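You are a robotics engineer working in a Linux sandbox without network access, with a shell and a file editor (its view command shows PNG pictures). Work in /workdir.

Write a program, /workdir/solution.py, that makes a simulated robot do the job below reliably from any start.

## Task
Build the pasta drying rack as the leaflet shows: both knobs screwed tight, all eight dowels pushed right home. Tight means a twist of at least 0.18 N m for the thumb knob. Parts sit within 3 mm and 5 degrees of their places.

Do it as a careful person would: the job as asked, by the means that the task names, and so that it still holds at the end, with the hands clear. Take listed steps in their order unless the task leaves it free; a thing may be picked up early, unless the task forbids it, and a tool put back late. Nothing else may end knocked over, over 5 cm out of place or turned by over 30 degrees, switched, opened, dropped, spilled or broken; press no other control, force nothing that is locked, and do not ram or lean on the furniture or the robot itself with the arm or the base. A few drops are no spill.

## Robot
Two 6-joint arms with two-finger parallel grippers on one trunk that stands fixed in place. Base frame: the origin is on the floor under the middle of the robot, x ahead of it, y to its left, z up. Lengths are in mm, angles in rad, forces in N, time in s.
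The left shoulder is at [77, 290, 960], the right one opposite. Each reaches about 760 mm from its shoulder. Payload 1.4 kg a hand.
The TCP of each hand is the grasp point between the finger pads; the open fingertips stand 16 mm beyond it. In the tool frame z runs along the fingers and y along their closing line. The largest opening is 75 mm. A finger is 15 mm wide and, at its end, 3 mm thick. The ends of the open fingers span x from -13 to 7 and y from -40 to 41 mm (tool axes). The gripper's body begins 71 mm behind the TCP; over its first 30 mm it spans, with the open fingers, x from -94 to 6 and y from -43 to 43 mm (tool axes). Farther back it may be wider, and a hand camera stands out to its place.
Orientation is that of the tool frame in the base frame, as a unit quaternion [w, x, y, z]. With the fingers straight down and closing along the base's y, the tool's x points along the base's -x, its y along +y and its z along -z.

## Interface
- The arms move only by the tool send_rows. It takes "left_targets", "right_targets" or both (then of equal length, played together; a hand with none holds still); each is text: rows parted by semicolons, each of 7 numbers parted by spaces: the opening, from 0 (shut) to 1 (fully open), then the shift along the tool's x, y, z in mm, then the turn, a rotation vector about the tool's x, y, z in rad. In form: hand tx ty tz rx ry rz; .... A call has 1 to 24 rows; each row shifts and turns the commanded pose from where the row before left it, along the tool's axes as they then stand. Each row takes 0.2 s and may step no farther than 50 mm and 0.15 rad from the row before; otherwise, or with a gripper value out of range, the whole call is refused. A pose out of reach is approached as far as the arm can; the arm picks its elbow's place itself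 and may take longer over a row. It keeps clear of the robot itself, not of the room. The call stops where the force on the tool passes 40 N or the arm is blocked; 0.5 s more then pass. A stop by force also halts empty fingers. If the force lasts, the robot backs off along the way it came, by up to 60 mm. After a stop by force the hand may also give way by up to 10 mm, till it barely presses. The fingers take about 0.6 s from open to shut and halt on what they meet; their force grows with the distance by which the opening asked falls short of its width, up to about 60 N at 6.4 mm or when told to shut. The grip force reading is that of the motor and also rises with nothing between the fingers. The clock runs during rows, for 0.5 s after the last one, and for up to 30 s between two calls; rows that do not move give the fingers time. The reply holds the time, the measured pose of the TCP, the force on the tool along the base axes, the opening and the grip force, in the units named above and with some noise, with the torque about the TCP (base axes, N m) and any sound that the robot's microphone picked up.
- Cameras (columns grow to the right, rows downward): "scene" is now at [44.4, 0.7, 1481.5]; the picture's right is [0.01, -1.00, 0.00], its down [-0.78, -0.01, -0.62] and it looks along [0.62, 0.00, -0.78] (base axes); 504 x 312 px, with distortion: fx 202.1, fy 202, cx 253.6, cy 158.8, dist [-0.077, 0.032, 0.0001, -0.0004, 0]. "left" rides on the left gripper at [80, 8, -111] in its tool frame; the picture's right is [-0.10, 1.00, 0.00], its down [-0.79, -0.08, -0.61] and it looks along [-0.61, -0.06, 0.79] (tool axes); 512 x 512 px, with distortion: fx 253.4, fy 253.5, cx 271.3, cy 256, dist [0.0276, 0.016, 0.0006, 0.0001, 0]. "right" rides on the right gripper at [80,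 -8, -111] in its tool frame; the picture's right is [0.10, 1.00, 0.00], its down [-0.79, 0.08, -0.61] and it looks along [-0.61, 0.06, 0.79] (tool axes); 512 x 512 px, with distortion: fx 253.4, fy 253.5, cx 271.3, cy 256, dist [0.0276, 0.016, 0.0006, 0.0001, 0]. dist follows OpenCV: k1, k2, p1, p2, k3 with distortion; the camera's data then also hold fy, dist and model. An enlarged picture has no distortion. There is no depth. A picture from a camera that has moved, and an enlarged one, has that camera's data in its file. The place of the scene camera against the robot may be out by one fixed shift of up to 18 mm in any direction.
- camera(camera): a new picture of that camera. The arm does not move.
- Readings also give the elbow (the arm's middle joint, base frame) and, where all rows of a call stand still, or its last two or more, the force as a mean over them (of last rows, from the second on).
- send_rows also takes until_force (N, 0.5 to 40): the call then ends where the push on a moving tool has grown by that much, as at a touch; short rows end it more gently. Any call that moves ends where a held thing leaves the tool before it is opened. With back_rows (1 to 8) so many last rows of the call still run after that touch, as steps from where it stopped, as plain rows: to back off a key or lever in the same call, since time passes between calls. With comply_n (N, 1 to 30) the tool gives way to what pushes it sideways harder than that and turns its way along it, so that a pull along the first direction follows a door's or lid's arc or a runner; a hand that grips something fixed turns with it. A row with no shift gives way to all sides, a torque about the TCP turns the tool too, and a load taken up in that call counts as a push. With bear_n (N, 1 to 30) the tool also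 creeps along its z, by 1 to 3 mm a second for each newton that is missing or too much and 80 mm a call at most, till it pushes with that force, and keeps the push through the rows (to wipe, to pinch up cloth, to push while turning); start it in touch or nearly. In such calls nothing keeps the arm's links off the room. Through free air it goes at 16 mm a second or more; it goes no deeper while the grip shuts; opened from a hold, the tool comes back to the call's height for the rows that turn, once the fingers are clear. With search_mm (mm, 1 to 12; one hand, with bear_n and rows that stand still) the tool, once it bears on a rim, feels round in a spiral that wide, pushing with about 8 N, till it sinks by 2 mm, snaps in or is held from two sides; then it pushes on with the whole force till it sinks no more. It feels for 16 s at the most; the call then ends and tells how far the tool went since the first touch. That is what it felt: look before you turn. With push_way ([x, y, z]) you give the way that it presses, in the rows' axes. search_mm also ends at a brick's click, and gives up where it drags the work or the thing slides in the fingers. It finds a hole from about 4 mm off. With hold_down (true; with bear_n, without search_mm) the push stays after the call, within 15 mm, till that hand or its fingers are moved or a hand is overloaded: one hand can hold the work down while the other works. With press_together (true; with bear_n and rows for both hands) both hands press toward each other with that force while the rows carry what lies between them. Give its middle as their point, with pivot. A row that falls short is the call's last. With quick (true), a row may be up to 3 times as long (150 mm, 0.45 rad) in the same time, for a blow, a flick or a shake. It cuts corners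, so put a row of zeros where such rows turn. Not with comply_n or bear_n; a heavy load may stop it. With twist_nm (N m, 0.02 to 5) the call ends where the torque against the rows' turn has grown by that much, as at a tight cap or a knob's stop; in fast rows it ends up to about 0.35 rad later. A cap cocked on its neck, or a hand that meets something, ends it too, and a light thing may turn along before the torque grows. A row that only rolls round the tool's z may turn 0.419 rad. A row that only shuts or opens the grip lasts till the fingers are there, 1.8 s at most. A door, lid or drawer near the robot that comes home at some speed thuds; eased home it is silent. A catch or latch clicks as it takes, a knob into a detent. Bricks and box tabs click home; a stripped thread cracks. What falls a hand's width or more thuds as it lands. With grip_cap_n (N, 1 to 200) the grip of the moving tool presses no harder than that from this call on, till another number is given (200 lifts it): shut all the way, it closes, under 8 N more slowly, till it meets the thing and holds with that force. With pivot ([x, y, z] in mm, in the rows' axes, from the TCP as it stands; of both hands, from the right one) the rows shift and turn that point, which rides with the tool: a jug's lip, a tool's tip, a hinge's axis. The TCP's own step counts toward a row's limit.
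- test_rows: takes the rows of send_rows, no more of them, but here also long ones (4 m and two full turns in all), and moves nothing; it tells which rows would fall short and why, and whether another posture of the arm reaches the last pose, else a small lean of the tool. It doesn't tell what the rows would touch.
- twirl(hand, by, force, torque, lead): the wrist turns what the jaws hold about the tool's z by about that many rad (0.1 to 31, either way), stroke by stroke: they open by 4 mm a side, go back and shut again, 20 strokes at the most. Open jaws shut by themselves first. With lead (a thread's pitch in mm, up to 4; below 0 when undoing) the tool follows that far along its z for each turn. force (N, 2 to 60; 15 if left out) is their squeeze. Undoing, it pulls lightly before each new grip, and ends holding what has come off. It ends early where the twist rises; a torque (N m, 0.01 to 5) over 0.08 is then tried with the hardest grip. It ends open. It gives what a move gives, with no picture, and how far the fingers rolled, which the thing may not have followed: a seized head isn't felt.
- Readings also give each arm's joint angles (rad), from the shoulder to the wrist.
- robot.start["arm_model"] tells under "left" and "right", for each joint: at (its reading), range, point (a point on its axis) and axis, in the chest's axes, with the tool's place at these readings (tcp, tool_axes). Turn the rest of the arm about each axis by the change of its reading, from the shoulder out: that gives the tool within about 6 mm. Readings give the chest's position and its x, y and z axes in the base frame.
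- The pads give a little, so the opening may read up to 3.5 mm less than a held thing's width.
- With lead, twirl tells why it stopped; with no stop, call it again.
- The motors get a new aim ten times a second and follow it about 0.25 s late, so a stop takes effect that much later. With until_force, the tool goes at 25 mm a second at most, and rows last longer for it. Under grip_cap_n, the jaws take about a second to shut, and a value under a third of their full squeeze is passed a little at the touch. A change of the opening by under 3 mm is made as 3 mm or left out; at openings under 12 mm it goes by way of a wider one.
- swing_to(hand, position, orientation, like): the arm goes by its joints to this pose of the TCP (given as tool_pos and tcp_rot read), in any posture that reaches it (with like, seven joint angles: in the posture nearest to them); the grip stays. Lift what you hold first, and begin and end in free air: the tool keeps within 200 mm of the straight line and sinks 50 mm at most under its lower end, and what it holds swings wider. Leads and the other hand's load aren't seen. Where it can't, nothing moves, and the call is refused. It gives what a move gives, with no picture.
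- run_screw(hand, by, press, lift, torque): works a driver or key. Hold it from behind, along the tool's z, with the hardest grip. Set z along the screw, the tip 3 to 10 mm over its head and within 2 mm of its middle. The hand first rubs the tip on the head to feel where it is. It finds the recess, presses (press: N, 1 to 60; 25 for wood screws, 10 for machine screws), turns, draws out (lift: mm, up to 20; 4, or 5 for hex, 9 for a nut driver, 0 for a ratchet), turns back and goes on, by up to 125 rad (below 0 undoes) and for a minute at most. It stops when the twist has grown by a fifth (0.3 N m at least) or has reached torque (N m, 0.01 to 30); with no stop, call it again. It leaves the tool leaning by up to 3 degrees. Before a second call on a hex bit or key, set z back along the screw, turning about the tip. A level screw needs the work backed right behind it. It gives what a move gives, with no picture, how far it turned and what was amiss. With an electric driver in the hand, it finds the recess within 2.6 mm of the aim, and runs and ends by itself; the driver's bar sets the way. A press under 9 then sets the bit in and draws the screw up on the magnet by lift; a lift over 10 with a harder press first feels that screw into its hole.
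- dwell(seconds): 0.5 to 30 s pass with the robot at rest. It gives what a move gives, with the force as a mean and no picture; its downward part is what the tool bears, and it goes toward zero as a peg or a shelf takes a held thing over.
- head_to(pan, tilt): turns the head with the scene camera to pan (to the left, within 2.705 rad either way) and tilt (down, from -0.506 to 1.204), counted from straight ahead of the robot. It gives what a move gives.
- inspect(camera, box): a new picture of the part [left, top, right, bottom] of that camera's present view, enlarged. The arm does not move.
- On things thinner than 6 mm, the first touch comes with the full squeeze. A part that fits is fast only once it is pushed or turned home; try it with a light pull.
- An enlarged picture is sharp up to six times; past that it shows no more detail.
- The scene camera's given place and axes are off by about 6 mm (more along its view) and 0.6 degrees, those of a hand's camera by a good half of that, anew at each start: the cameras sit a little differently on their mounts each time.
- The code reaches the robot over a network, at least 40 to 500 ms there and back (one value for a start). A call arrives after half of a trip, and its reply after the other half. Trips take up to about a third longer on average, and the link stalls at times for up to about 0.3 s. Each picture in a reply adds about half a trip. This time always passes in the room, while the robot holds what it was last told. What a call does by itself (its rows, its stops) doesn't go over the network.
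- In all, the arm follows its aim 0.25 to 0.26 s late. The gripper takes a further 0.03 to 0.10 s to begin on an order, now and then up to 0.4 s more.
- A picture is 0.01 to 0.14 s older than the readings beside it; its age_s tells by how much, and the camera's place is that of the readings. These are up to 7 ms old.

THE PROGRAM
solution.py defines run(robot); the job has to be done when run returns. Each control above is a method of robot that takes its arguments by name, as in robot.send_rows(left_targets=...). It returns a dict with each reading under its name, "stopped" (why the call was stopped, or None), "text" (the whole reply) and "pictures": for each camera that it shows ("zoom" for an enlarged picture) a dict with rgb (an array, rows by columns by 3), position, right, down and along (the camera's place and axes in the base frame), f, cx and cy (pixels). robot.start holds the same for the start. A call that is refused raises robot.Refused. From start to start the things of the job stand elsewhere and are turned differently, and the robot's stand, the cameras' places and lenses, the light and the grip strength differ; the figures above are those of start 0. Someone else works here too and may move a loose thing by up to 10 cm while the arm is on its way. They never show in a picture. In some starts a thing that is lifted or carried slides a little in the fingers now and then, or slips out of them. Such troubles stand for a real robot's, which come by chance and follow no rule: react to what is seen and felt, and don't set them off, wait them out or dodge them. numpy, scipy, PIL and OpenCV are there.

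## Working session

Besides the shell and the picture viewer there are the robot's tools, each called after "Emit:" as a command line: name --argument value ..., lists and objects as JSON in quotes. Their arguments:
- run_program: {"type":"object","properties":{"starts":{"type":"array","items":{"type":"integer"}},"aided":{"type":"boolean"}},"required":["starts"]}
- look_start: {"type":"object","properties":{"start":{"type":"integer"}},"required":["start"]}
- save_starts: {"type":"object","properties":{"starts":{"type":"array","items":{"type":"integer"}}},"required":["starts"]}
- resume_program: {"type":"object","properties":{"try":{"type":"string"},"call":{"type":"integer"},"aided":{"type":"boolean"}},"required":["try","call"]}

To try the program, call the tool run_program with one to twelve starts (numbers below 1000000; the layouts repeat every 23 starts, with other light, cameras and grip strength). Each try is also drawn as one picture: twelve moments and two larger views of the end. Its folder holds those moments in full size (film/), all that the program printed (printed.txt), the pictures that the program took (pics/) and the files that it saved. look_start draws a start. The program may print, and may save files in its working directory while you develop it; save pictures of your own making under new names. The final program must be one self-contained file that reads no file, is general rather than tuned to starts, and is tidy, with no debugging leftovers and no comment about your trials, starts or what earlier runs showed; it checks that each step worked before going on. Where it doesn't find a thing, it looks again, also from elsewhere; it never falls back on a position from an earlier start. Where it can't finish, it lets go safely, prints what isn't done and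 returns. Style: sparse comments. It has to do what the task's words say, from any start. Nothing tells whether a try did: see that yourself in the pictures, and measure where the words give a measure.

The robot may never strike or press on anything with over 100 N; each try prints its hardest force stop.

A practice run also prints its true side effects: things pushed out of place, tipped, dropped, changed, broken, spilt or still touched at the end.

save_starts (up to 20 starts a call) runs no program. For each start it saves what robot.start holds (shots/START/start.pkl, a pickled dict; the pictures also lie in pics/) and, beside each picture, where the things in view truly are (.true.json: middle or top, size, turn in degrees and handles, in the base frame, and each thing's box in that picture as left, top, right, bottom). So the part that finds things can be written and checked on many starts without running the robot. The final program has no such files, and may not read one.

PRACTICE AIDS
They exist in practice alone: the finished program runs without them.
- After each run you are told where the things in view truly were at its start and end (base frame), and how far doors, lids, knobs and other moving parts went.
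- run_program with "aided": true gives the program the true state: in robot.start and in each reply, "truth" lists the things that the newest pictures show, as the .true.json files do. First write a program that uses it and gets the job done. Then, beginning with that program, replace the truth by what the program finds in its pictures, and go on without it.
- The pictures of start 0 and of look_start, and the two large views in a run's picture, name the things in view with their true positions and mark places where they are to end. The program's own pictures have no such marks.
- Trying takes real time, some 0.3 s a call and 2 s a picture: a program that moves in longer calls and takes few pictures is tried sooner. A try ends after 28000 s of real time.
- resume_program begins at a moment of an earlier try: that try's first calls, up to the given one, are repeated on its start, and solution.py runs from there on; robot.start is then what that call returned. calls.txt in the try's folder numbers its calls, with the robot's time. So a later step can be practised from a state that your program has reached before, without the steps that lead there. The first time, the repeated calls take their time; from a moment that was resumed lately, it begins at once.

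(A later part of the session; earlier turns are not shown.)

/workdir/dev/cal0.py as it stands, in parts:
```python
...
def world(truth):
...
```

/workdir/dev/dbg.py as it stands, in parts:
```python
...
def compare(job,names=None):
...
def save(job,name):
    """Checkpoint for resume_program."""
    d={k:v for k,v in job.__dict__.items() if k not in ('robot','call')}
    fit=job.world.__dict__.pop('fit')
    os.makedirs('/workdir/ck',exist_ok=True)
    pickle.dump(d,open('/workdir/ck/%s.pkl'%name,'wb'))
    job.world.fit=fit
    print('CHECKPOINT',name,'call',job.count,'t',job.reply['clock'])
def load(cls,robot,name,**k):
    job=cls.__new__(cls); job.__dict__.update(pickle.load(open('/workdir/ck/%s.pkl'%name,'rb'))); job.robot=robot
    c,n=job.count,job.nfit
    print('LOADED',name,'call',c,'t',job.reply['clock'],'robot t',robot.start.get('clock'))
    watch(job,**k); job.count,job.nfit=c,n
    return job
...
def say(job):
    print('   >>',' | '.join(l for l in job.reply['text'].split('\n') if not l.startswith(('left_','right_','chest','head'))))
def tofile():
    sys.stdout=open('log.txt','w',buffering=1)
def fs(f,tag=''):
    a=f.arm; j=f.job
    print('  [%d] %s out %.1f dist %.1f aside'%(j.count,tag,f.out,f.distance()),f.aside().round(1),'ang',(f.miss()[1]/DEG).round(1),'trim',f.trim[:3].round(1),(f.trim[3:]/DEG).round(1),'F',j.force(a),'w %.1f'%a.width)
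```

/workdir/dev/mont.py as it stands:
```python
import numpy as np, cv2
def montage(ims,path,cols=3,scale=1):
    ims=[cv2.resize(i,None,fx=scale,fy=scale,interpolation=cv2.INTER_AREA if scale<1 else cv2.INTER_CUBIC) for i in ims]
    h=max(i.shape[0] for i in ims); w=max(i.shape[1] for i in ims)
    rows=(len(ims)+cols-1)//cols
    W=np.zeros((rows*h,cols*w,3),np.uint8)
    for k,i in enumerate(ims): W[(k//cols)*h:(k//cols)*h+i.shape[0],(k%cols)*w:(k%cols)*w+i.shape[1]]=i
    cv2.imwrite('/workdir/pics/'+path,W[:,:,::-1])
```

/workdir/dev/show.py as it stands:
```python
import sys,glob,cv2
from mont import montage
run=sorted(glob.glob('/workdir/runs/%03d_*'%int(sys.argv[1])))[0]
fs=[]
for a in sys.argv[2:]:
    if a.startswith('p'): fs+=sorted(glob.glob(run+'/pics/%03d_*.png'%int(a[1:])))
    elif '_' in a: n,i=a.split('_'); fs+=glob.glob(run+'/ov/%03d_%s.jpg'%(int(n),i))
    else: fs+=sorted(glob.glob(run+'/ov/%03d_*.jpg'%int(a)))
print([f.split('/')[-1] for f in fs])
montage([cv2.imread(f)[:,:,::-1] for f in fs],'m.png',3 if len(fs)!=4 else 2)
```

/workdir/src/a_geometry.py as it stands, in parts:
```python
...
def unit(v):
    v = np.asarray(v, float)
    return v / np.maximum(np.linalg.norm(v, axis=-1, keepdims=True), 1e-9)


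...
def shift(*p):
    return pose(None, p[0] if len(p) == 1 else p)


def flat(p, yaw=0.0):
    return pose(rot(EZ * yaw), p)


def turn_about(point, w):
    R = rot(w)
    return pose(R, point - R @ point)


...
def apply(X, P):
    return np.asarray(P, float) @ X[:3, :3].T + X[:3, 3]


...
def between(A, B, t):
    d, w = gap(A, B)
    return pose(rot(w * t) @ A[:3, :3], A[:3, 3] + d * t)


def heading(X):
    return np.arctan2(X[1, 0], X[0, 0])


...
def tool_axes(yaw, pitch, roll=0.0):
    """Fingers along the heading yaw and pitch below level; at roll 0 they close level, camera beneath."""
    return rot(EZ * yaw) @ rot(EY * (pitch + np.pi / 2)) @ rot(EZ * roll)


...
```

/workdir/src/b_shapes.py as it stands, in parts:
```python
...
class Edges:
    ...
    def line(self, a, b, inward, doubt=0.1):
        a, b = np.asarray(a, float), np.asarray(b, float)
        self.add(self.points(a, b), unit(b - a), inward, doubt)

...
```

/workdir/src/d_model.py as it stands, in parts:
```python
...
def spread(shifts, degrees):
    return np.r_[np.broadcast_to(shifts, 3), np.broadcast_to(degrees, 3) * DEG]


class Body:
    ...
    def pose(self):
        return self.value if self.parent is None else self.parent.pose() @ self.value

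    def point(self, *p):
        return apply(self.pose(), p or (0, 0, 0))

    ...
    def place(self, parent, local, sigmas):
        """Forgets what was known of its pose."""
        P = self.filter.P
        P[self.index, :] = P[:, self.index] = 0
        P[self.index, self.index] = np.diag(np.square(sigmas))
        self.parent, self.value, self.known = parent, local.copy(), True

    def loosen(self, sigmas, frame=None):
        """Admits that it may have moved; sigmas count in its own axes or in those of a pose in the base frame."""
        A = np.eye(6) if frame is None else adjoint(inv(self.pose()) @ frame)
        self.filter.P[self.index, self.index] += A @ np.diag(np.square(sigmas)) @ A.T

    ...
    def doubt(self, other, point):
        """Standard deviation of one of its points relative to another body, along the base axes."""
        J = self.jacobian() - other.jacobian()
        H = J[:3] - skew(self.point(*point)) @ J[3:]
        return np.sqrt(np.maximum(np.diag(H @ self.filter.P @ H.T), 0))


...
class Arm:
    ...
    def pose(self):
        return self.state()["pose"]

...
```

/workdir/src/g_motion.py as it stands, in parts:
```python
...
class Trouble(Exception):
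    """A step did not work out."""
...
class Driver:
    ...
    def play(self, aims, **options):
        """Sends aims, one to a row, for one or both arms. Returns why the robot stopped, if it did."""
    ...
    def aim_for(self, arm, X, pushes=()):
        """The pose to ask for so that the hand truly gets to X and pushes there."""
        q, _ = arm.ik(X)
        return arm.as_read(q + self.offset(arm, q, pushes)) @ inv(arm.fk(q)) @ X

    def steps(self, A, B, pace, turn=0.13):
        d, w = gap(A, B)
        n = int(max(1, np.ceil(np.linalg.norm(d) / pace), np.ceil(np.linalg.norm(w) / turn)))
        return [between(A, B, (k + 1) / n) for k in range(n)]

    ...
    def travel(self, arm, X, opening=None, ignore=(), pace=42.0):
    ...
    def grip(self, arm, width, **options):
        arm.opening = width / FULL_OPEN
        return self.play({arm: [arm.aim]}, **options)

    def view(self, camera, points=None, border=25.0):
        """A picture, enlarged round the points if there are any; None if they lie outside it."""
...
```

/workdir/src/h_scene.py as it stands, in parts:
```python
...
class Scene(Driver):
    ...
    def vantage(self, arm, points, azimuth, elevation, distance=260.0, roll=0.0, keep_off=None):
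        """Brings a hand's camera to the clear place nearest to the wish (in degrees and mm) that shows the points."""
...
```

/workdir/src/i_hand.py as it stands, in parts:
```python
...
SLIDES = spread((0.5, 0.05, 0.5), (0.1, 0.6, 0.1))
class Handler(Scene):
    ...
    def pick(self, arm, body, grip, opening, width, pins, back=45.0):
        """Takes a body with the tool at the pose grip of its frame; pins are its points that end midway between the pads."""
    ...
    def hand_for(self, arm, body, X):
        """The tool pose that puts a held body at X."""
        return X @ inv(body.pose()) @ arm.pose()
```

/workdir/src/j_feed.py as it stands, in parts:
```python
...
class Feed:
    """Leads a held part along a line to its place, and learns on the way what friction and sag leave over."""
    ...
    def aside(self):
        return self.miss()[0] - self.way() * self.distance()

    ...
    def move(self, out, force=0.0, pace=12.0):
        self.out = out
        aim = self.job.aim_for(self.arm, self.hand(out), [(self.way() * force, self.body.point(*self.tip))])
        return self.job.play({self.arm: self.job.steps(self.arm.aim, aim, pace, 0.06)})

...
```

```bash
cd /workdir; ls runs | tail -1; cat runs/021_*/log.txt | cut -c1-220
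```

```text
021_start7
LOADED cal7 call 25 t 51.4 robot t 51.7
  fit32 [27] r2 t=55 (0.2s) s=2.3 bo:0.98/33 fo:1.00/35 po:0.99/170 po:0.95/133
True
CHECKPOINT post7 call 37 t 72.7
  fit33 [39] l2+s5 t=73 (0.2s) s=2.5 bo:0.99/36 fo:1.00/40 po:0.96/97 po:1.00/134 do:0.78/16 kn:0.98/20
  fit34 [41] l5+s5 t=73 (0.1s) s=2.1 po:0.98/148 fo:1.00/117
   doubt [0.37 0.9  0.28]
  est-true: foot [ 3.7 -4.5  0.6] post [ 3.2 -5.9  0.7] post [ 4.4 -7.1 -0.2]
  [41]  out 48.0 dist 48.1 aside [-4.1  4.1 -0. ] ang [0.7 0.7 1.9] trim [0. 0. 0.] [0. 0. 0.] F [-4.9 -5.3 -2. ] w 23.5
  [42]  out 45.5 dist 38.8 aside [ 3.4 -0.5  0. ] ang [ 0.4 -0.8 -0.6] trim [-1.9  1.8 -0. ] [0.3 0.3 0.8] F [ 3.2  2.5 -0.2] w 23.5
  [43]  out 43.0 dist 36.6 aside [ 2.4 -2.6  0. ] ang [-0.  -0.4 -0.7] trim [-0.3  1.6  0. ] [ 0.5 -0.1  0.6] F [3.9 3.8 2.1] w 23.5
  [44]  out 40.5 dist 34.2 aside [ 3.4 -0.5  0. ] ang [-0.1 -0.4 -0.5] trim [0.7 0.5 0. ] [ 0.5 -0.3  0.3] F [3.5 3.1 0.4] w 23.5
  [45]  out 38.0 dist 34.3 aside [-0.9 -2.2 -0. ] ang [-0.4  0.4 -0.4] trim [2.3 0.2 0. ] [ 0.4 -0.5  0.1] F [3.9 3.7 0.8] w 23.5
  [46]  out 35.5 dist 34.2 aside [-0.1 -1.8 -0. ] ang [-0.3  0.2 -0.1] trim [ 1.9 -0.8  0. ] [ 0.3 -0.3 -0.1] F [7.5 7.5 0.9] w 23.5
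  [47]  out 33.0 dist 33.3 aside [-0.4 -0.8 -0. ] ang [-0.2  0.2 -0.2] trim [ 1.8 -1.6  0. ] [ 0.1 -0.2 -0.2] F [-0.9 -1.8 -0.3] w 23.5
  [48]  out 30.5 dist 33.7 aside [-1.4 -1.7 -0. ] ang [-0.4  0.4 -0.1] trim [ 1.6 -1.9  0. ] [ 0.  -0.1 -0.2] F [0.2 0.8 0.2] w 23.5
  fit35 [50] l6+s5 t=83 (0.1s) s=1.8 po:0.97/177 fo:1.00/110
   doubt [0.32 0.79 0.3 ]
  est-true: foot [ 3.8 -4.4  0.4] post [ 3.2 -5.8  0.6] post [ 5.6 -7.9 -0.4]
  [50]  out 30.5 dist 33.1 aside [-0.2 -2.4 -0. ] ang [-0.5  0.2 -0.2] trim [ 1.6 -1.9  0. ] [ 0.  -0.1 -0.2] F [0.2 0.8 0.2] w 23.5
  [51]  out 29.0 dist 31.3 aside [-0.2 -1.7 -0. ] ang [-0.3  0.2 -0.2] trim [ 1.6 -2.5  0. ] [-0.1 -0.  -0.3] F [0.  0.1 0.3] w 23.5
  [52]  out 27.5 dist 29.8 aside [-1.  -0.9 -0. ] ang [-0.2  0.3 -0.1] trim [ 1.5 -2.9  0. ] [-0.1 -0.  -0.3] F [0.1 0.9 0.4] w 23.5
  [53]  out 26.0 dist 28.1 aside [-0.6  0.  -0. ] ang [ 0.  0. -0.] trim [ 1.3 -3.2  0. ] [-0.2  0.1 -0.4] F [6.9 7.3 0.7] w 23.5
  [54]  out 24.5 dist 26.9 aside [-0. -0. -0.] ang [ 0.1 -0.1 -0.1] trim [ 1.1 -3.2  0. ] [-0.2  0.1 -0.4] F [-1.9  0.3 -0.4] w 23.5
  [55]  out 23.0 dist 27.0 aside [-1.3 -0.8 -0. ] ang [-0.1  0.2 -0.1] trim [ 1.1 -3.2  0. ] [-0.2  0.1 -0.4] F [8.1 6.  2.2] w 23.5
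  [56]  out 21.5 dist 22.1 aside [0.8 1.  0. ] ang [ 0.2 -0.2 -0.1] trim [ 0.8 -3.4  0. ] [-0.2  0.1 -0.4] F [2.7 2.8 0.9] w 23.5
  [57]  out 20.0 dist 20.8 aside [0.4 1.8 0. ] ang [ 0.3 -0.2 -0. ] trim [ 1.  -3.1  0. ] [-0.2  0.1 -0.4] F [0.8 1.  0.8] w 23.5
  fit36 [59] l6+s5 t=92 (0.1s) s=1.7 po:0.93/197 fo:1.00/114
   doubt [0.29 0.73 0.31]
  est-true: foot [ 3.8 -4.4  0.5] post [ 3.2 -5.8  0.7] post [ 5.  -6.5  0.2]
  [59]  out 20.0 dist 20.6 aside [ 0.2  1.6 -0. ] ang [ 0.2 -0.2 -0.2] trim [ 1.  -3.1  0. ] [-0.2  0.1 -0.4] F [0.8 1.  0.8] w 23.5
  [60]  out 18.5 dist 19.9 aside [-0.4  1.7 -0. ] ang [ 0.1 -0.   0.4] trim [ 1.  -2.7  0. ] [-0.1  0.  -0.5] F [-7.  -6.  -3.7] w 23.5
  [61]  out 17.0 dist 20.7 aside [-2.5  0.5 -0. ] ang [-0.1  0.3  0.3] trim [ 1.  -2.3  0. ] [-0.1  0.  -0.4] F [0.7 0.5 0.8] w 23.5
  [62]  out 15.5 dist 18.9 aside [-2.   1.1 -0. ] ang [0.  0.3 0.3] trim [ 0.3 -2.2 -0. ] [-0.1  0.1 -0.3] F [0.8 1.  0.3] w 23.5
  [63]  out 14.0 dist 16.1 aside [-1.2  1.7 -0. ] ang [0.1 0.2 0.4] trim [ 0.3 -2.2 -0. ] [-0.1  0.1 -0.3] F [1.1 1.4 0.8] w 23.5
  [64]  out 12.5 dist 15.6 aside [-1.3  1.6 -0. ] ang [0.1 0.2 0.4] trim [ 0.3 -2.2 -0. ] [-0.1  0.1 -0.3] F [3.1 4.2 2.3] w 23.5
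  [65]  out 11.0 dist 14.6 aside [-1.2  1.9 -0. ] ang [0.1 0.2 0.4] trim [ 0.3 -2.2 -0. ] [-0.1  0.1 -0.3] F [-6.  -4.   0.8] w 23.5
  [66]  out 9.5 dist 15.4 aside [-1.1  1.5 -0. ] ang [0.  0.2 0.3] trim [ 0.3 -2.2 -0. ] [-0.1  0.1 -0.3] F [4.  4.9 3.3] w 23.5
  [67]  out 8.0 dist 14.8 aside [-1.   1.6 -0. ] ang [0.  0.2 0.3] trim [ 0.3 -2.2 -0. ] [-0.1  0.1 -0.3] F [0.4 2.  1.4] w 23.5
  [68]  out 6.5 dist 10.0 aside [-1.2  1.9 -0. ] ang [0.2 0.1 0.3] trim [ 0.3 -2.2 -0. ] [-0.1  0.1 -0.3] F [0.3 2.1 1.3] w 23.5
  [69]  out 5.0 dist 7.7 aside [-1.4  1.9 -0. ] ang [0.1 0.2 0.3] trim [ 0.3 -2.2 -0. ] [-0.1  0.1 -0.3] F [6.3 5.4 1.2] w 23.5
  [70]  out 3.5 dist 5.5 aside [-1.4  2.  -0. ] ang [0.1 0.2 0.4] trim [ 0.3 -2.2 -0. ] [-0.1  0.1 -0.3] F [ 0.3  0.6 -0.1] w 23.5
  [71]  out 2.0 dist 3.7 aside [-1.3  2.3 -0. ] ang [0.1 0.2 0.3] trim [ 0.3 -2.2 -0. ] [-0.1  0.1 -0.3] F [-6.9 -6.1 -1.5] w 23.5
  [72]  out 0.5 dist 3.4 aside [-1.4  1.8 -0. ] ang [0.  0.2 0.3] trim [ 0.3 -2.2 -0. ] [-0.1  0.1 -0.3] F [0.3 0.4 0.5] w 23.5
  [73]  out -1.0 dist 1.6 aside [-1.1  1.5 -0. ] ang [0.  0.3 0.3] trim [ 0.3 -2.2 -0. ] [-0.1  0.1 -0.3] F [0.6 1.3 0.7] w 23.5
  fit37 [75] l6+s5 t=109 (0.1s) s=1.3 po:0.96/163 fo:0.97/105
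   doubt [0.35 0.83 0.36]
  est-true: foot [ 3.9 -4.5  0.5] post [ 3.2 -5.8  0.7] post [ 4.8 -6.  -0. ]
  [75]  out -1.0 dist 1.4 aside [-1.2  2.2 -0. ] ang [0.1 0.1 0.5] trim [ 0.3 -2.2 -0. ] [-0.1  0.1 -0.3] F [0.6 1.3 0.7] w 23.5
  [76] F2 out -1.6 dist -2.0 aside [-0.2  2.2 -0. ] ang [ 0.1 -0.1  0.5] trim [ 0.3 -2.2 -0. ] [-0.1  0.1 -0.3] F [-2.3 -0.7  2.3] w 23.5
   >> clock: 111.7 | right joints allow a turn about the tool's z of: [1.571, -2.443]
  [77] F4 out -5.0 dist -2.0 aside [-1.   2.2 -0. ] ang [0.1 0.  0.4] trim [ 0.3 -2.2 -0. ] [-0.1  0.1 -0.3] F [-4.8 -3.6  4. ] w 23.5
   >> clock: 113.1 | right joints allow a turn about the tool's z of: [1.571, -2.443]
  [78] F6 out -5.0 dist -1.5 aside [-1.3  1.9 -0. ] ang [0.  0.2 0.3] trim [ 0.3 -2.2 -0. ] [-0.1  0.1 -0.3] F [-0.7 -0.8  6.7] w 23.5
   >> clock: 114.4 | right joints allow a turn about the tool's z of: [1.571, -2.443]
  [79] F8 out -4.5 dist -1.2 aside [-1.1  1.1 -0. ] ang [-0.   0.1  0.2] trim [ 0.3 -2.2 -0. ] [-0.1  0.1 -0.3] F [2.8 3.3 9.7] w 23.5
   >> clock: 115.7 | right joints allow a turn about the tool's z of: [1.571, -1.047]
  [80] F10 out -4.2 dist -1.2 aside [-0.9 -0.3 -0. ] ang [-0.2  0.3  0.1] trim [ 0.3 -2.2 -0. ] [-0.1  0.1 -0.3] F [-1.2 -1.5  9.5] w 23.5
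   >> clock: 117.0 | right joints allow a turn about the tool's z of: [1.571, -0.698]
  [81] F13 out -4.2 dist -1.5 aside [-0.   0.6 -0. ] ang [ 0. -0.  0.] trim [ 0.3 -2.2 -0. ] [-0.1  0.1 -0.3] F [ 2.6  2.5 13.3] w 23.5
   >> clock: 118.4 | right joints allow a turn about the tool's z of: [1.571, -0.349]
  [82] STOPPED stopped in row 3 (right hand): the arm was blocked; the commanded pose is now the measured one
  [82] F16 out -4.5 dist -1.5 aside [-1.5  2.8 -0. ] ang [0.2 0.1 0.5] trim [ 0.3 -2.2 -0. ] [-0.1  0.1 -0.3] F [-0.4  0.7  1.6] w 23.5
   >> clock: 120.5 | right joints allow a turn about the tool's z of: [1.571, -2.443] | stops so far: 1 | stopped in row 3 (right hand): the arm was blocked; the commanded pose is now the measured one
  [83] STOPPED stopped in row 15 (right hand): the arm was blocked; the commanded pose is now the measured one
  [83] F20 out -4.5 dist -1.5 aside [-1.6  1.2 -0. ] ang [-0.3  0.5  0.5] trim [ 0.3 -2.2 -0. ] [-0.1  0.1 -0.3] F [-1.9 -2.   0.7] w 23.5
   >> clock: 125.0 | right joints allow a turn about the tool's z of: [1.571, -2.443] | stops so far: 2 | stopped in row 15 (right hand): the arm was blocked; the commanded pose is now the measured one
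  [84]  out -1.5 dist -1.2 aside [-1.2  1.1 -0. ] ang [ 0.1 -0.   0.5] trim [ 0.3 -2.2 -0. ] [-0.1  0.1 -0.3] F [-8.6 -8.4 -1.9] w 23.5
  fit38 [86] l6+s5 t=126 (0.1s) s=2.3 po:0.99/132 fo:0.94/105
   doubt [0.37 0.87 0.82]
  est-true: foot [ 4.6 -4.6  0.6] post [ 3.2 -5.8  0.7] post [ 4.8 -6.1 -0.4]
  [86]  out -1.5 dist -1.0 aside [-0.6  1.2 -0. ] ang [ 0.1 -0.3  0.5] trim [ 0.3 -2.2 -0. ] [-0.1  0.1 -0.3] F [-8.6 -8.4 -1.9] w 23.5
CHECKPOINT in7 call 86 t 126.1
```

```bash
cd /workdir/dev; python3 show.py 21 33 36 37
```

```text
['033_0.jpg', '033_1.jpg', '036_0.jpg', '036_1.jpg', '037_0.jpg', '037_1.jpg']
```

View /workdir/pics/m.png

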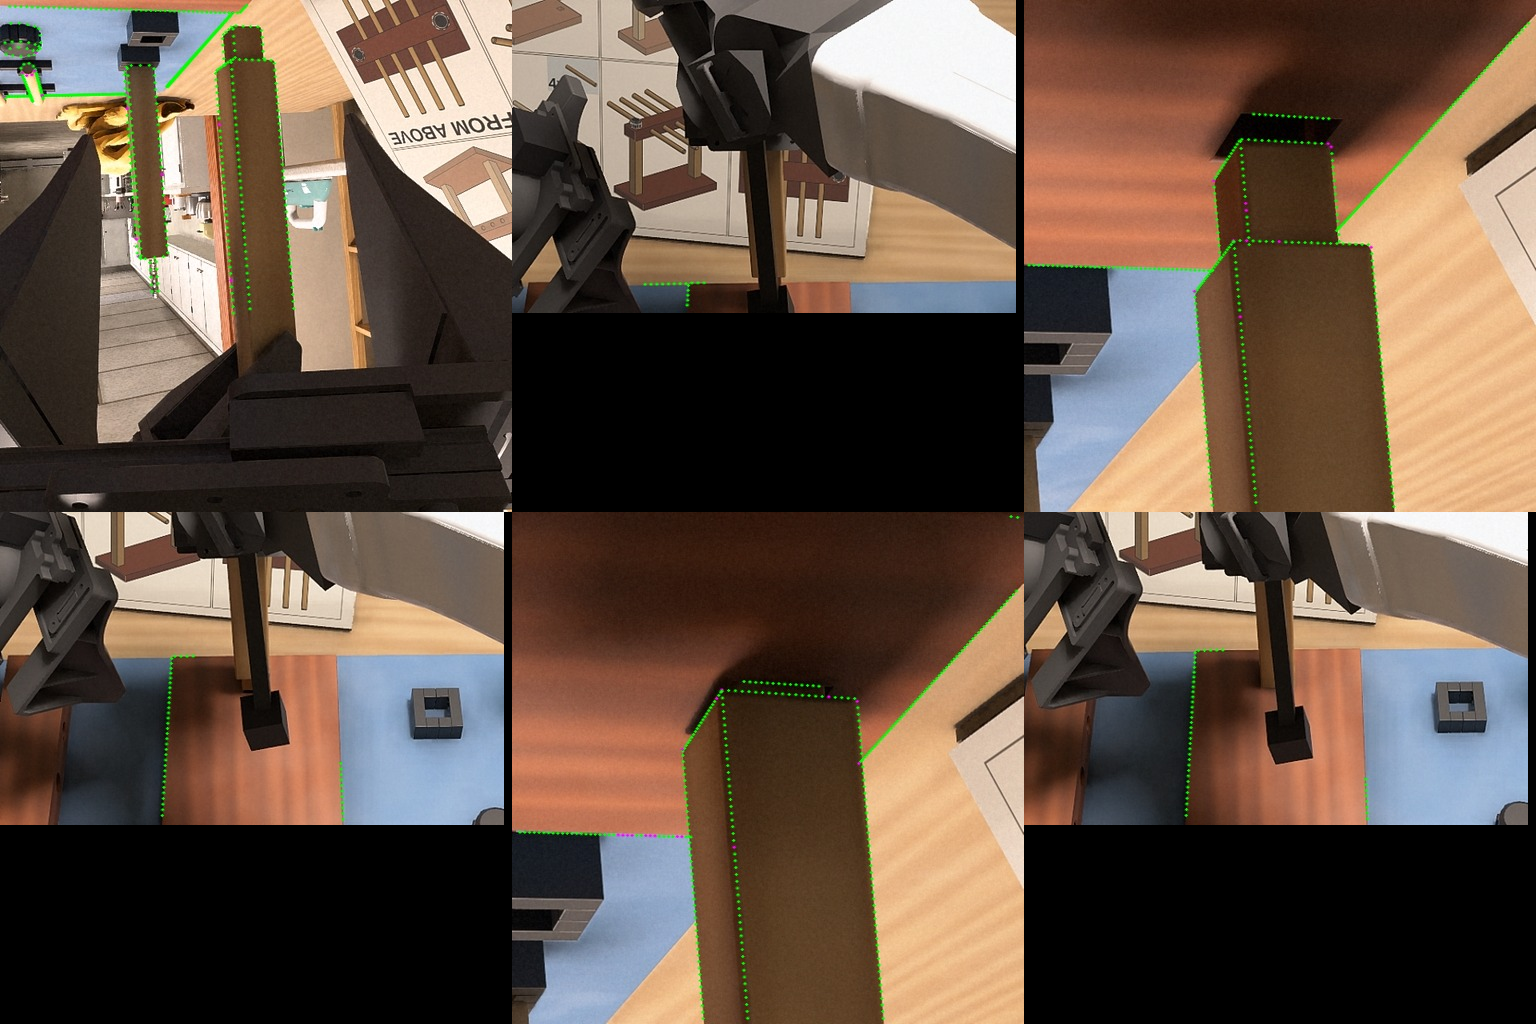

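```bash
cat > /workdir/solution.py <<'EOF'
import sys; sys.path.insert(0,'/workdir/dev')
from dbg import *
def run(robot):
    tofile()
    j=load(Handler,robot,'in7')
    a=j.right; L=j.left
    post=max(j.posts,key=lambda p:p.point()[1])
    goal=lambda: j.foot.pose()@shift(100,0,10-18)
    f=Feed(j,a,post,goal,(0,0,0),(0,0,-1))
    f.trim[:3]=-f.aside()
    mouth=j.foot.point(100,0,14)
    def tr():
        j.view(L.camera,mouth); print({k[0]:(t['centre'],{q:v for q,v in t.items() if q not in ('name','centre','box','size')}) for k,t in j.truth.items()})
    tr()
    for k in range(4):
        f.move(f.out+3); fs(f)
    tr()
    for k in range(5):
        f.move(f.out-3); fs(f)
    for k in range(4):
        j.play({a:[a.aim]*10},bear_n=25,push_way=list(a.pose()[:3,:3].T@-EZ)); fs(f); say(j)
    tr()
    f.move(0)
    for k in range(4):
        f.move(f.out+3); fs(f)
    tr()
EOF
```

```text
(no output)
```

Emit:
resume_program --try "021_start7" --call 86 --aided true

```text
start 7: the program ran to its end; ended at 159 s after 22 calls; force stops 0; side effects: pasta post is still touched; picture: runs/022_start7/film.png
truly, at the start (base frame, mm): pasta rack foot middle [460.0, 38.0, 762.0], turned -90.0 degrees; pasta rack post middle [541.0, -91.0, 864.0], turned -90.0 degrees; pasta rack post middle [541.0, -171.0, 864.0], turned -90.0 degrees; pasta rack beam middle [459.0, 193.0, 767.0], turned -90.0 degrees; drying dowel middle [323.0, 337.0, 766.0], turned -180.0 degrees; drying dowel middle [363.0, 338.0, 766.0], turned -180.0 degrees; drying dowel middle [403.0, 338.0, 766.0], turned -180.0 degrees; drying dowel middle [443.0, 338.0, 766.0], turned -180.0 degrees; drying dowel middle [327.0, -263.0, 766.0], turned -180.0 degrees; drying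 dowel middle [367.0, -262.0, 766.0], turned -180.0 degrees; drying dowel middle [407.0, -262.0, 766.0], turned -180.0 degrees; drying dowel middle [447.0, -262.0, 766.0], turned -180.0 degrees; thumb knob middle [445.0, -124.0, 760.0], turned 164.0 degrees; thumb knob middle [303.0, -111.0, 760.0], turned -24.0 degrees; blue work board middle [440.0, 38.0, 754.0], turned -90.0 degrees
truly, at the end (base frame, mm): pasta rack foot middle [463.0, 41.0, 762.0], turned -91.0 degrees; pasta rack post middle [571.0, 36.0, 867.0], turned -90.0 degrees; pasta rack post middle [541.0, -171.0, 864.0], turned -90.0 degrees; pasta rack beam middle [459.0, 193.0, 767.0], turned -90.0 degrees; drying dowel middle [323.0, 337.0, 766.0], turned -180.0 degrees; drying dowel middle [363.0, 338.0, 766.0], turned -180.0 degrees; drying dowel middle [403.0, 338.0, 766.0], turned -180.0 degrees; drying dowel middle [443.0, 338.0, 766.0], turned -180.0 degrees; drying dowel middle [327.0, -263.0, 766.0], turned -180.0 degrees; drying dowel middle [367.0, -262.0, 766.0], turned -180.0 degrees; drying dowel middle [407.0, -262.0, 766.0], turned -180.0 degrees; drying dowel middle [447.0, -262.0, 766.0], turned -180.0 degrees; thumb knob middle [445.0, -124.0, 760.0], turned 164.0 degrees; thumb knob middle [303.0, -111.0, 760.0], turned -24.0 degrees; blue work board middle [440.0, 38.0, 754.0], turned -90.0 degrees; pasta rack leaflet middle [753.0, 162.0, 873.0], turned -97.0 degrees
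```

```bash
cd /workdir; cat runs/022_*/log.txt | cut -c1-420; tail -3 runs/021*/calls.txt
```

```text
LOADED in7 call 86 t 126.1 robot t 127.1
{'pasta rack foot': ([460.0, 38.0, 762.0], {'yaw': -90.0, 'tilt': 0, 'foot_top_z': [752.0, 772.0]}), 'pasta rack post': ([541.0, -171.0, 864.0], {'yaw': -90.0, 'tilt': 0, 'foot_top_z': [752.0, 976.0]}), 'pasta rack beam': ([459.0, 193.0, 767.0], {'yaw': -90.0, 'tilt': 0, 'foot_top_z': [752.0, 782.0]}), 'drying dowel': ([447.0, -262.0, 766.0], {'yaw': -180.0, 'tilt': 90, 'foot_top_z': [760.0, 772.0]}), 'thumb knob': (
  [88]  out 2.0 dist -0.5 aside [-0.9  1.2 -0. ] ang [-0.  -0.2  0.2] trim [ 0.6 -1.2  0. ] [0. 0. 0.] F [3.5 4.1 1.1] w 23.5
  [89]  out 5.0 dist -0.9 aside [-0.9  1.4 -0. ] ang [ 0.  -0.2  0.2] trim [ 0.6 -1.2  0. ] [0. 0. 0.] F [-0.3  0.3 -0.5] w 23.5
  [90]  out 8.0 dist 0.6 aside [-0.7  0.9 -0. ] ang [ 0.1 -0.2  0.1] trim [ 0.6 -1.2  0. ] [0. 0. 0.] F [-1.8 -2.4 -1.9] w 23.5
  [91]  out 11.0 dist 1.9 aside [-0.7  1.1 -0. ] ang [ 0.1 -0.2  0.1] trim [ 0.6 -1.2  0. ] [0. 0. 0.] F [ 2.1  0.  -1.3] w 23.5
{'pasta rack foot': ([460.0, 38.0, 762.0], {'yaw': -90.0, 'tilt': 0, 'foot_top_z': [752.0, 772.0]}), 'pasta rack post': ([541.0, -171.0, 864.0], {'yaw': -90.0, 'tilt': 0, 'foot_top_z': [752.0, 976.0]}), 'pasta rack beam': ([459.0, 193.0, 767.0], {'yaw': -90.0, 'tilt': 0, 'foot_top_z': [752.0, 782.0]}), 'drying dowel': ([447.0, -262.0, 766.0], {'yaw': -180.0, 'tilt': 90, 'foot_top_z': [760.0, 772.0]}), 'thumb knob': (
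  [93]  out 8.0 dist 1.7 aside [-0.9  1.2 -0. ] ang [ 0.1 -0.2  0.1] trim [ 0.6 -1.2  0. ] [0. 0. 0.] F [ 0.7 -0.2 -1.5] w 23.5
  [94]  out 5.0 dist 0.8 aside [-0.6  0.7 -0. ] ang [ 0.1 -0.2  0.1] trim [ 0.6 -1.2  0. ] [0. 0. 0.] F [-0.1  0.4 -0.1] w 23.5
  [95]  out 2.0 dist -1.0 aside [-0.6  0.8 -0. ] ang [ 0.1 -0.2  0.1] trim [ 0.6 -1.2  0. ] [0. 0. 0.] F [0.6 1.2 1.2] w 23.5
  [96]  out -1.0 dist -1.1 aside [-0.6  1.1 -0. ] ang [ 0.1 -0.2  0.1] trim [ 0.6 -1.2  0. ] [0. 0. 0.] F [2.3 2.7 2.3] w 23.5
  [97]  out -4.0 dist -1.2 aside [-0.5  0.7 -0. ] ang [-0.  -0.1  0.1] trim [ 0.6 -1.2  0. ] [0. 0. 0.] F [3.6 3.8 2.6] w 23.5
  [98]  out -4.0 dist -4.0 aside [-34.4  -0.4  -0. ] ang [-0.5  6.7  1.5] trim [ 0.6 -1.2  0. ] [0. 0. 0.] F [ 0.59  1.75 10.74] w 23.5
   >> clock: 141.2 | right joints allow a turn about the tool's z of: [1.571, -0.698] | stops so far: 2
  [99]  out -4.0 dist -4.3 aside [-64.2  -4.7  -0. ] ang [-1.2 12.7  2.5] trim [ 0.6 -1.2  0. ] [0. 0. 0.] F [-4.79 -3.17 16.17] w 23.6
   >> clock: 144.1 | right joints allow a turn about the tool's z of: [1.571, -0.175] | stops so far: 2
  [100] STOPPED stopped in row 10 (right hand): the arm was blocked; the commanded pose is now the measured one
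  [100]  out -4.0 dist 4.2 aside [-89.9   1.2  -0. ] ang [-1.4 18.   4.7] trim [ 0.6 -1.2  0. ] [0. 0. 0.] F [-4.15 -4.37 19.28] w 23.5
   >> clock: 147.5 | right joints allow a turn about the tool's z of: [1.745, -0.698] | stops so far: 3 | stopped in row 10 (right hand): the arm was blocked; the commanded pose is now the measured one
  [101]  out -4.0 dist 4.7 aside [-116.5    2.    -0. ] ang [-1.5 23.6  5.8] trim [ 0.6 -1.2  0. ] [0. 0. 0.] F [-4.29 -2.77  9.32] w 23.6
   >> clock: 150.4 | right joints allow a turn about the tool's z of: [1.745, -0.349] | stops so far: 3
{'pasta rack foot': ([467.0, 43.0, 787.0], {'yaw': -92.0, 'tilt': 11, 'foot_top_z': [752.0, 821.0]}), 'pasta rack post': ([541.0, -171.0, 864.0], {'yaw': -90.0, 'tilt': 0, 'foot_top_z': [752.0, 976.0]}), 'pasta rack beam': ([459.0, 193.0, 767.0], {'yaw': -90.0, 'tilt': 0, 'foot_top_z': [752.0, 782.0]}), 'drying dowel': ([447.0, -262.0, 766.0], {'yaw': -180.0, 'tilt': 90, 'foot_top_z': [760.0, 772.0]}), 'thumb knob': 
  [104]  out 3.0 dist -5.9 aside [-25.8  -5.3  -0. ] ang [-2.4  2.7  1.4] trim [ 0.6 -1.2  0. ] [0. 0. 0.] F [-7.  -6.6  2.3] w 23.5
  [105]  out 6.0 dist -5.7 aside [-24.8  -5.3  -0. ] ang [-2.4  2.5  1.3] trim [ 0.6 -1.2  0. ] [0. 0. 0.] F [-1.8 -1.7  3.7] w 23.5
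  [106]  out 9.0 dist -5.8 aside [-21.   -4.7  -0. ] ang [-2.2  1.8  1. ] trim [ 0.6 -1.2  0. ] [0. 0. 0.] F [-3.2 -3.   2.5] w 23.5
  [107]  out 12.0 dist -6.0 aside [-19.4  -4.6  -0. ] ang [-2.2  1.5  0.8] trim [ 0.6 -1.2  0. ] [0. 0. 0.] F [-1.1 -2.6  2.6] w 23.5
{'pasta rack foot': ([463.0, 41.0, 762.0], {'yaw': -91.0, 'tilt': 0, 'foot_top_z': [752.0, 772.0]}), 'pasta rack post': ([541.0, -171.0, 864.0], {'yaw': -90.0, 'tilt': 0, 'foot_top_z': [752.0, 976.0]}), 'pasta rack beam': ([459.0, 193.0, 767.0], {'yaw': -90.0, 'tilt': 0, 'foot_top_z': [752.0, 782.0]}), 'drying dowel': ([447.0, -262.0, 766.0], {'yaw': -180.0, 'tilt': 90, 'foot_top_z': [760.0, 772.0]}), 'thumb knob': (
84 126.1 s send_rows
85 126.5 s inspect
86 127.1 s inspect
```

```bash
cd /workdir
cat > src/j_feed.py <<'EOF'
from i_hand import *


class Feed:
    """Leads a held part along a line to its place, and learns on the way what friction and sag leave over."""

    def __init__(self, job, arm, body, goal, tip, way):
        self.job, self.arm, self.body, self.goal = job, arm, body, goal
        self.tip, self.local_way, self.trim = np.array(tip, float), np.array(way, float), np.zeros(6)
        self.out = self.distance()

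    def way(self):
        return self.goal()[:3, :3] @ self.local_way

    def miss(self):
        G, X = self.goal(), self.body.pose()
        return apply(G, self.tip) - apply(X, self.tip), gap(X, G)[1]

    def distance(self):
        return self.miss()[0] @ self.way()

    def aside(self):
        return self.miss()[0] - self.way() * self.distance()

    def hand(self, out, side=0.0):
        G = self.goal()
        X = shift(self.trim[:3] + side - self.way() * out) @ turn_about(apply(G, self.tip), self.trim[3:]) @ G
        return self.job.hand_for(self.arm, self.body, X)

    def aim(self, out, force=0.0, side=0.0):
        return self.job.aim_for(self.arm, self.hand(out, side), [(self.way() * force, self.body.point(*self.tip))])

    def move(self, out, force=0.0, pace=10.0):
        self.out = out
        return self.job.play({self.arm: self.job.steps(self.arm.aim, self.aim(out, force), pace, 0.04)})

    def approach(self, until, step, gain, lag=9.0):
        """Steps on until so far from home; False if something holds it up."""
        while self.distance() > until:
            if self.distance() - self.out > lag:
                return False
            self.trim += gain * np.r_[self.aside(), self.miss()[1]]
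            self.move(self.out - step)
        return True

    def wiggle(self, force, radius):
        u = unit(np.cross(self.way(), [0.6, 0.5, 0.6]))
        turns = np.linspace(0, 1, 17)[1:]
        sides = [(u * np.cos(t * 4.5 * np.pi) + np.cross(self.way(), u) * np.sin(t * 4.5 * np.pi)) * radius * np.sin(t * np.pi) ** 0.6
                 for t in turns * 0.999]
        self.move(self.distance() - 3, force)
        self.job.play({self.arm: [self.aim(self.out, force, side) for side in sides]})

    def enter(self, mouth, look, tries=8):
        """Brings the tip into a hole whose mouth lies so far from home, looking and starting anew when it meets the rim."""
        for _ in range(tries):
            self.move(mouth + 20)
            self.approach(mouth + 9, 2.0, 0.35)
            look()
            if self.approach(mouth + 2.5, 1.2, 0.22):
                if self.approach(mouth - 4.5, 2.0, 0.0):
                    return
                self.wiggle(2.5, 4.0)
                if self.distance() < mouth - 4.5:
                    return
            self.move(self.distance() + 3)
        raise Trouble(f"the {self.body.name} would not go in")
EOF
cat > src/k_build.py <<'EOF'
from j_feed import *

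POST_GRIP = 142.0
SEATED = spread((0.2, 0.2, 0.1), (0.4, 0.4, 0.8))
NUDGED = spread((0.4, 0.4, 0), (0, 0, 0.2))


class Builder(Handler):
    def cameras(self):
        return [self.left.camera, self.right.camera, self.world.head]

    def release(self, arm, body, parent, local, sigmas, opening, back=60.0):
        self.grip(arm, opening)
        body.place(parent, local, sigmas)
        self.line(arm, arm.pose() @ shift(0, 0, -back), 15)

    def drag(self, arm, post, seat, target):
        """Slides the foot to a pose by the post that the hand holds."""
        foot_now = lambda: post.pose() @ inv(seat)
        level = lambda X: flat(np.r_[X[:2, 3], self.foot.point()[2]], heading(X))
        start, trim = level(foot_now()), np.zeros(4)
        d, w = gap(start, target)
        count = int(max(np.linalg.norm(d) / 20, abs(w[2]) / 0.1)) + 1
        for k in range(1, count + 4):
            wanted = between(start, target, min(k / count, 1)) @ seat
            X = shift(trim[:3]) @ wanted @ flat((0, 0, 0), trim[3])
            pull = unit(d) * 1.2 * (k <= count)
            self.play({arm: self.steps(arm.aim, self.aim_for(arm, self.hand_for(arm, post, X), [(pull, post.point())]), 5, 0.03)})
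            miss, turn = gap(post.pose(), wanted)
            print('   drag', k, miss, turn / DEG)
            trim += 0.4 * np.r_[miss[:2], 0, turn[2]]
        self.foot.place(self.board, inv(self.board.pose()) @ level(foot_now()), spread((2, 2, 0.1), (0.06, 0.06, 2)))

    def set_post(self, post, x, target=None):
        arm, seat = self.right, shift(x, 0, FOOT[2] / 2 - TENON)
        self.pick(arm, post, pose(tool_axes(0, 35 * DEG), (-3, 0, POST_GRIP)), 50, 24, [(0, 0, POST_GRIP)])
        self.line(arm, shift(0, 0, 50) @ arm.pose(), 10)
        feed = Feed(self, arm, post, lambda: self.foot.pose() @ seat, (0, 0, 0), -EZ)
        self.travel(arm, feed.hand(TENON + 20))

        def look():
            post.loosen(SLIDES, arm.pose())
            self.foot.loosen(NUDGED)
            mouth = self.foot.point(x, 0, 10)
            self.look([mouth, post.point(0, 0, 50)], self.cameras(), 35, [post, self.foot])
            print('   doubt', post.doubt(self.foot, (0, 0, 0)))

        self.vantage(self.left, self.foot.point(x, 0, 14), -75, 35, 240)
        self.look(apply(post.pose(), post.shape.corners), self.cameras(), 15)
        look()
        feed.enter(TENON, look)
        feed.trim[:3] -= feed.aside() * 0.7
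        feed.approach(1.0, 3.0, 0.0)
        for force in (4, 8, 11):
            feed.move(feed.distance() - 2, force)
        feed.move(feed.distance() - 1)
        look()
        if feed.distance() > 2:
            raise Trouble("the post is not down in its socket")
        if target is not None:
            self.drag(arm, post, seat, target)
        self.release(arm, post, self.foot, seat, SEATED, 50)
        look()
EOF
cat >> dev/dbg.py <<'EOF'
def trace():
    mv=Feed.move
    def move(self,out,force=0.0,*a,**k):
        r=mv(self,out,force,*a,**k); fs(self,'F%g'%force); return r
    Feed.move=move
def truth(job,names):
    job.view(job.world.head); compare(job,names)
    print('  true:',[(t['name'][-5:],t['centre'],t['yaw'],t['tilt']) for t in job.truth.values() if t['name'].split()[-1] in names])
EOF
cat > /workdir/solution.py <<'EOF'
import sys; sys.path.insert(0,'/workdir/dev')
from dbg import *
def run(robot):
    tofile(); trace()
    j=load(Builder,robot,'cal7')
    a,b=sorted(j.posts,key=lambda p:-p.point()[1])
    j.set_post(a,100,j.board.pose()@flat((-40,-20,10),5*DEG)); truth(j,['post','foot'])
    j.set_post(b,-100); truth(j,['post','foot'])
    save(j,'posts7')
EOF
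```

```text
(no output)
```

Emit:
resume_program --try "020_start7" --call 25 --aided true

```text
start 7: the program ran to its end; ended at 189 s after 115 calls; force stops 0; side effects: none; picture: runs/023_start7/film.png
truly, at the start (base frame, mm): pasta rack foot middle [460.0, 38.0, 762.0], turned -90.0 degrees; pasta rack post middle [541.0, -91.0, 864.0], turned -90.0 degrees; pasta rack post middle [541.0, -171.0, 864.0], turned -90.0 degrees; pasta rack beam middle [459.0, 193.0, 767.0], turned -90.0 degrees; drying dowel middle [323.0, 337.0, 766.0], turned -180.0 degrees; drying dowel middle [363.0, 338.0, 766.0], turned -180.0 degrees; drying dowel middle [403.0, 338.0, 766.0], turned -180.0 degrees; drying dowel middle [443.0, 338.0, 766.0], turned -180.0 degrees; drying dowel middle [327.0, -263.0, 766.0], turned -180.0 degrees; drying dowel middle [367.0, -262.0, 766.0], turned -180.0 degrees; drying dowel middle [407.0, -262.0, 766.0], turned -180.0 degrees; drying dowel middle [447.0, -262.0, 766.0], turned -180.0 degrees; thumb knob middle [445.0, -124.0, 760.0], turned 164.0 degrees; thumb knob middle [303.0, -111.0, 760.0], turned -24.0 degrees; blue work board middle [440.0, 38.0, 754.0], turned -90.0 degrees
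truly, at the end (base frame, mm): pasta rack foot middle [403.0, 21.0, 762.0], turned -86.0 degrees; pasta rack post middle [503.0, 28.0, 866.0], turned -86.0 degrees; pasta rack post middle [303.0, 14.0, 866.0], turned -86.0 degrees; pasta rack beam middle [459.0, 193.0, 767.0], turned -90.0 degrees; drying dowel middle [323.0, 337.0, 766.0], turned -180.0 degrees; drying dowel middle [363.0, 338.0, 766.0], turned -180.0 degrees; drying dowel middle [403.0, 338.0, 766.0], turned -180.0 degrees; drying dowel middle [443.0, 338.0, 766.0], turned -180.0 degrees; drying dowel middle [327.0, -263.0, 766.0], turned -180.0 degrees; drying dowel middle [367.0, -262.0, 766.0], turned -180.0 degrees; drying dowel middle [407.0, -262.0, 766.0], turned -180.0 degrees; drying dowel middle [447.0, -262.0, 766.0], turned -180.0 degrees; thumb knob middle [445.0, -124.0, 760.0], turned 164.0 degrees; blue work board middle [440.0, 38.0, 754.0], turned -90.0 degrees
```

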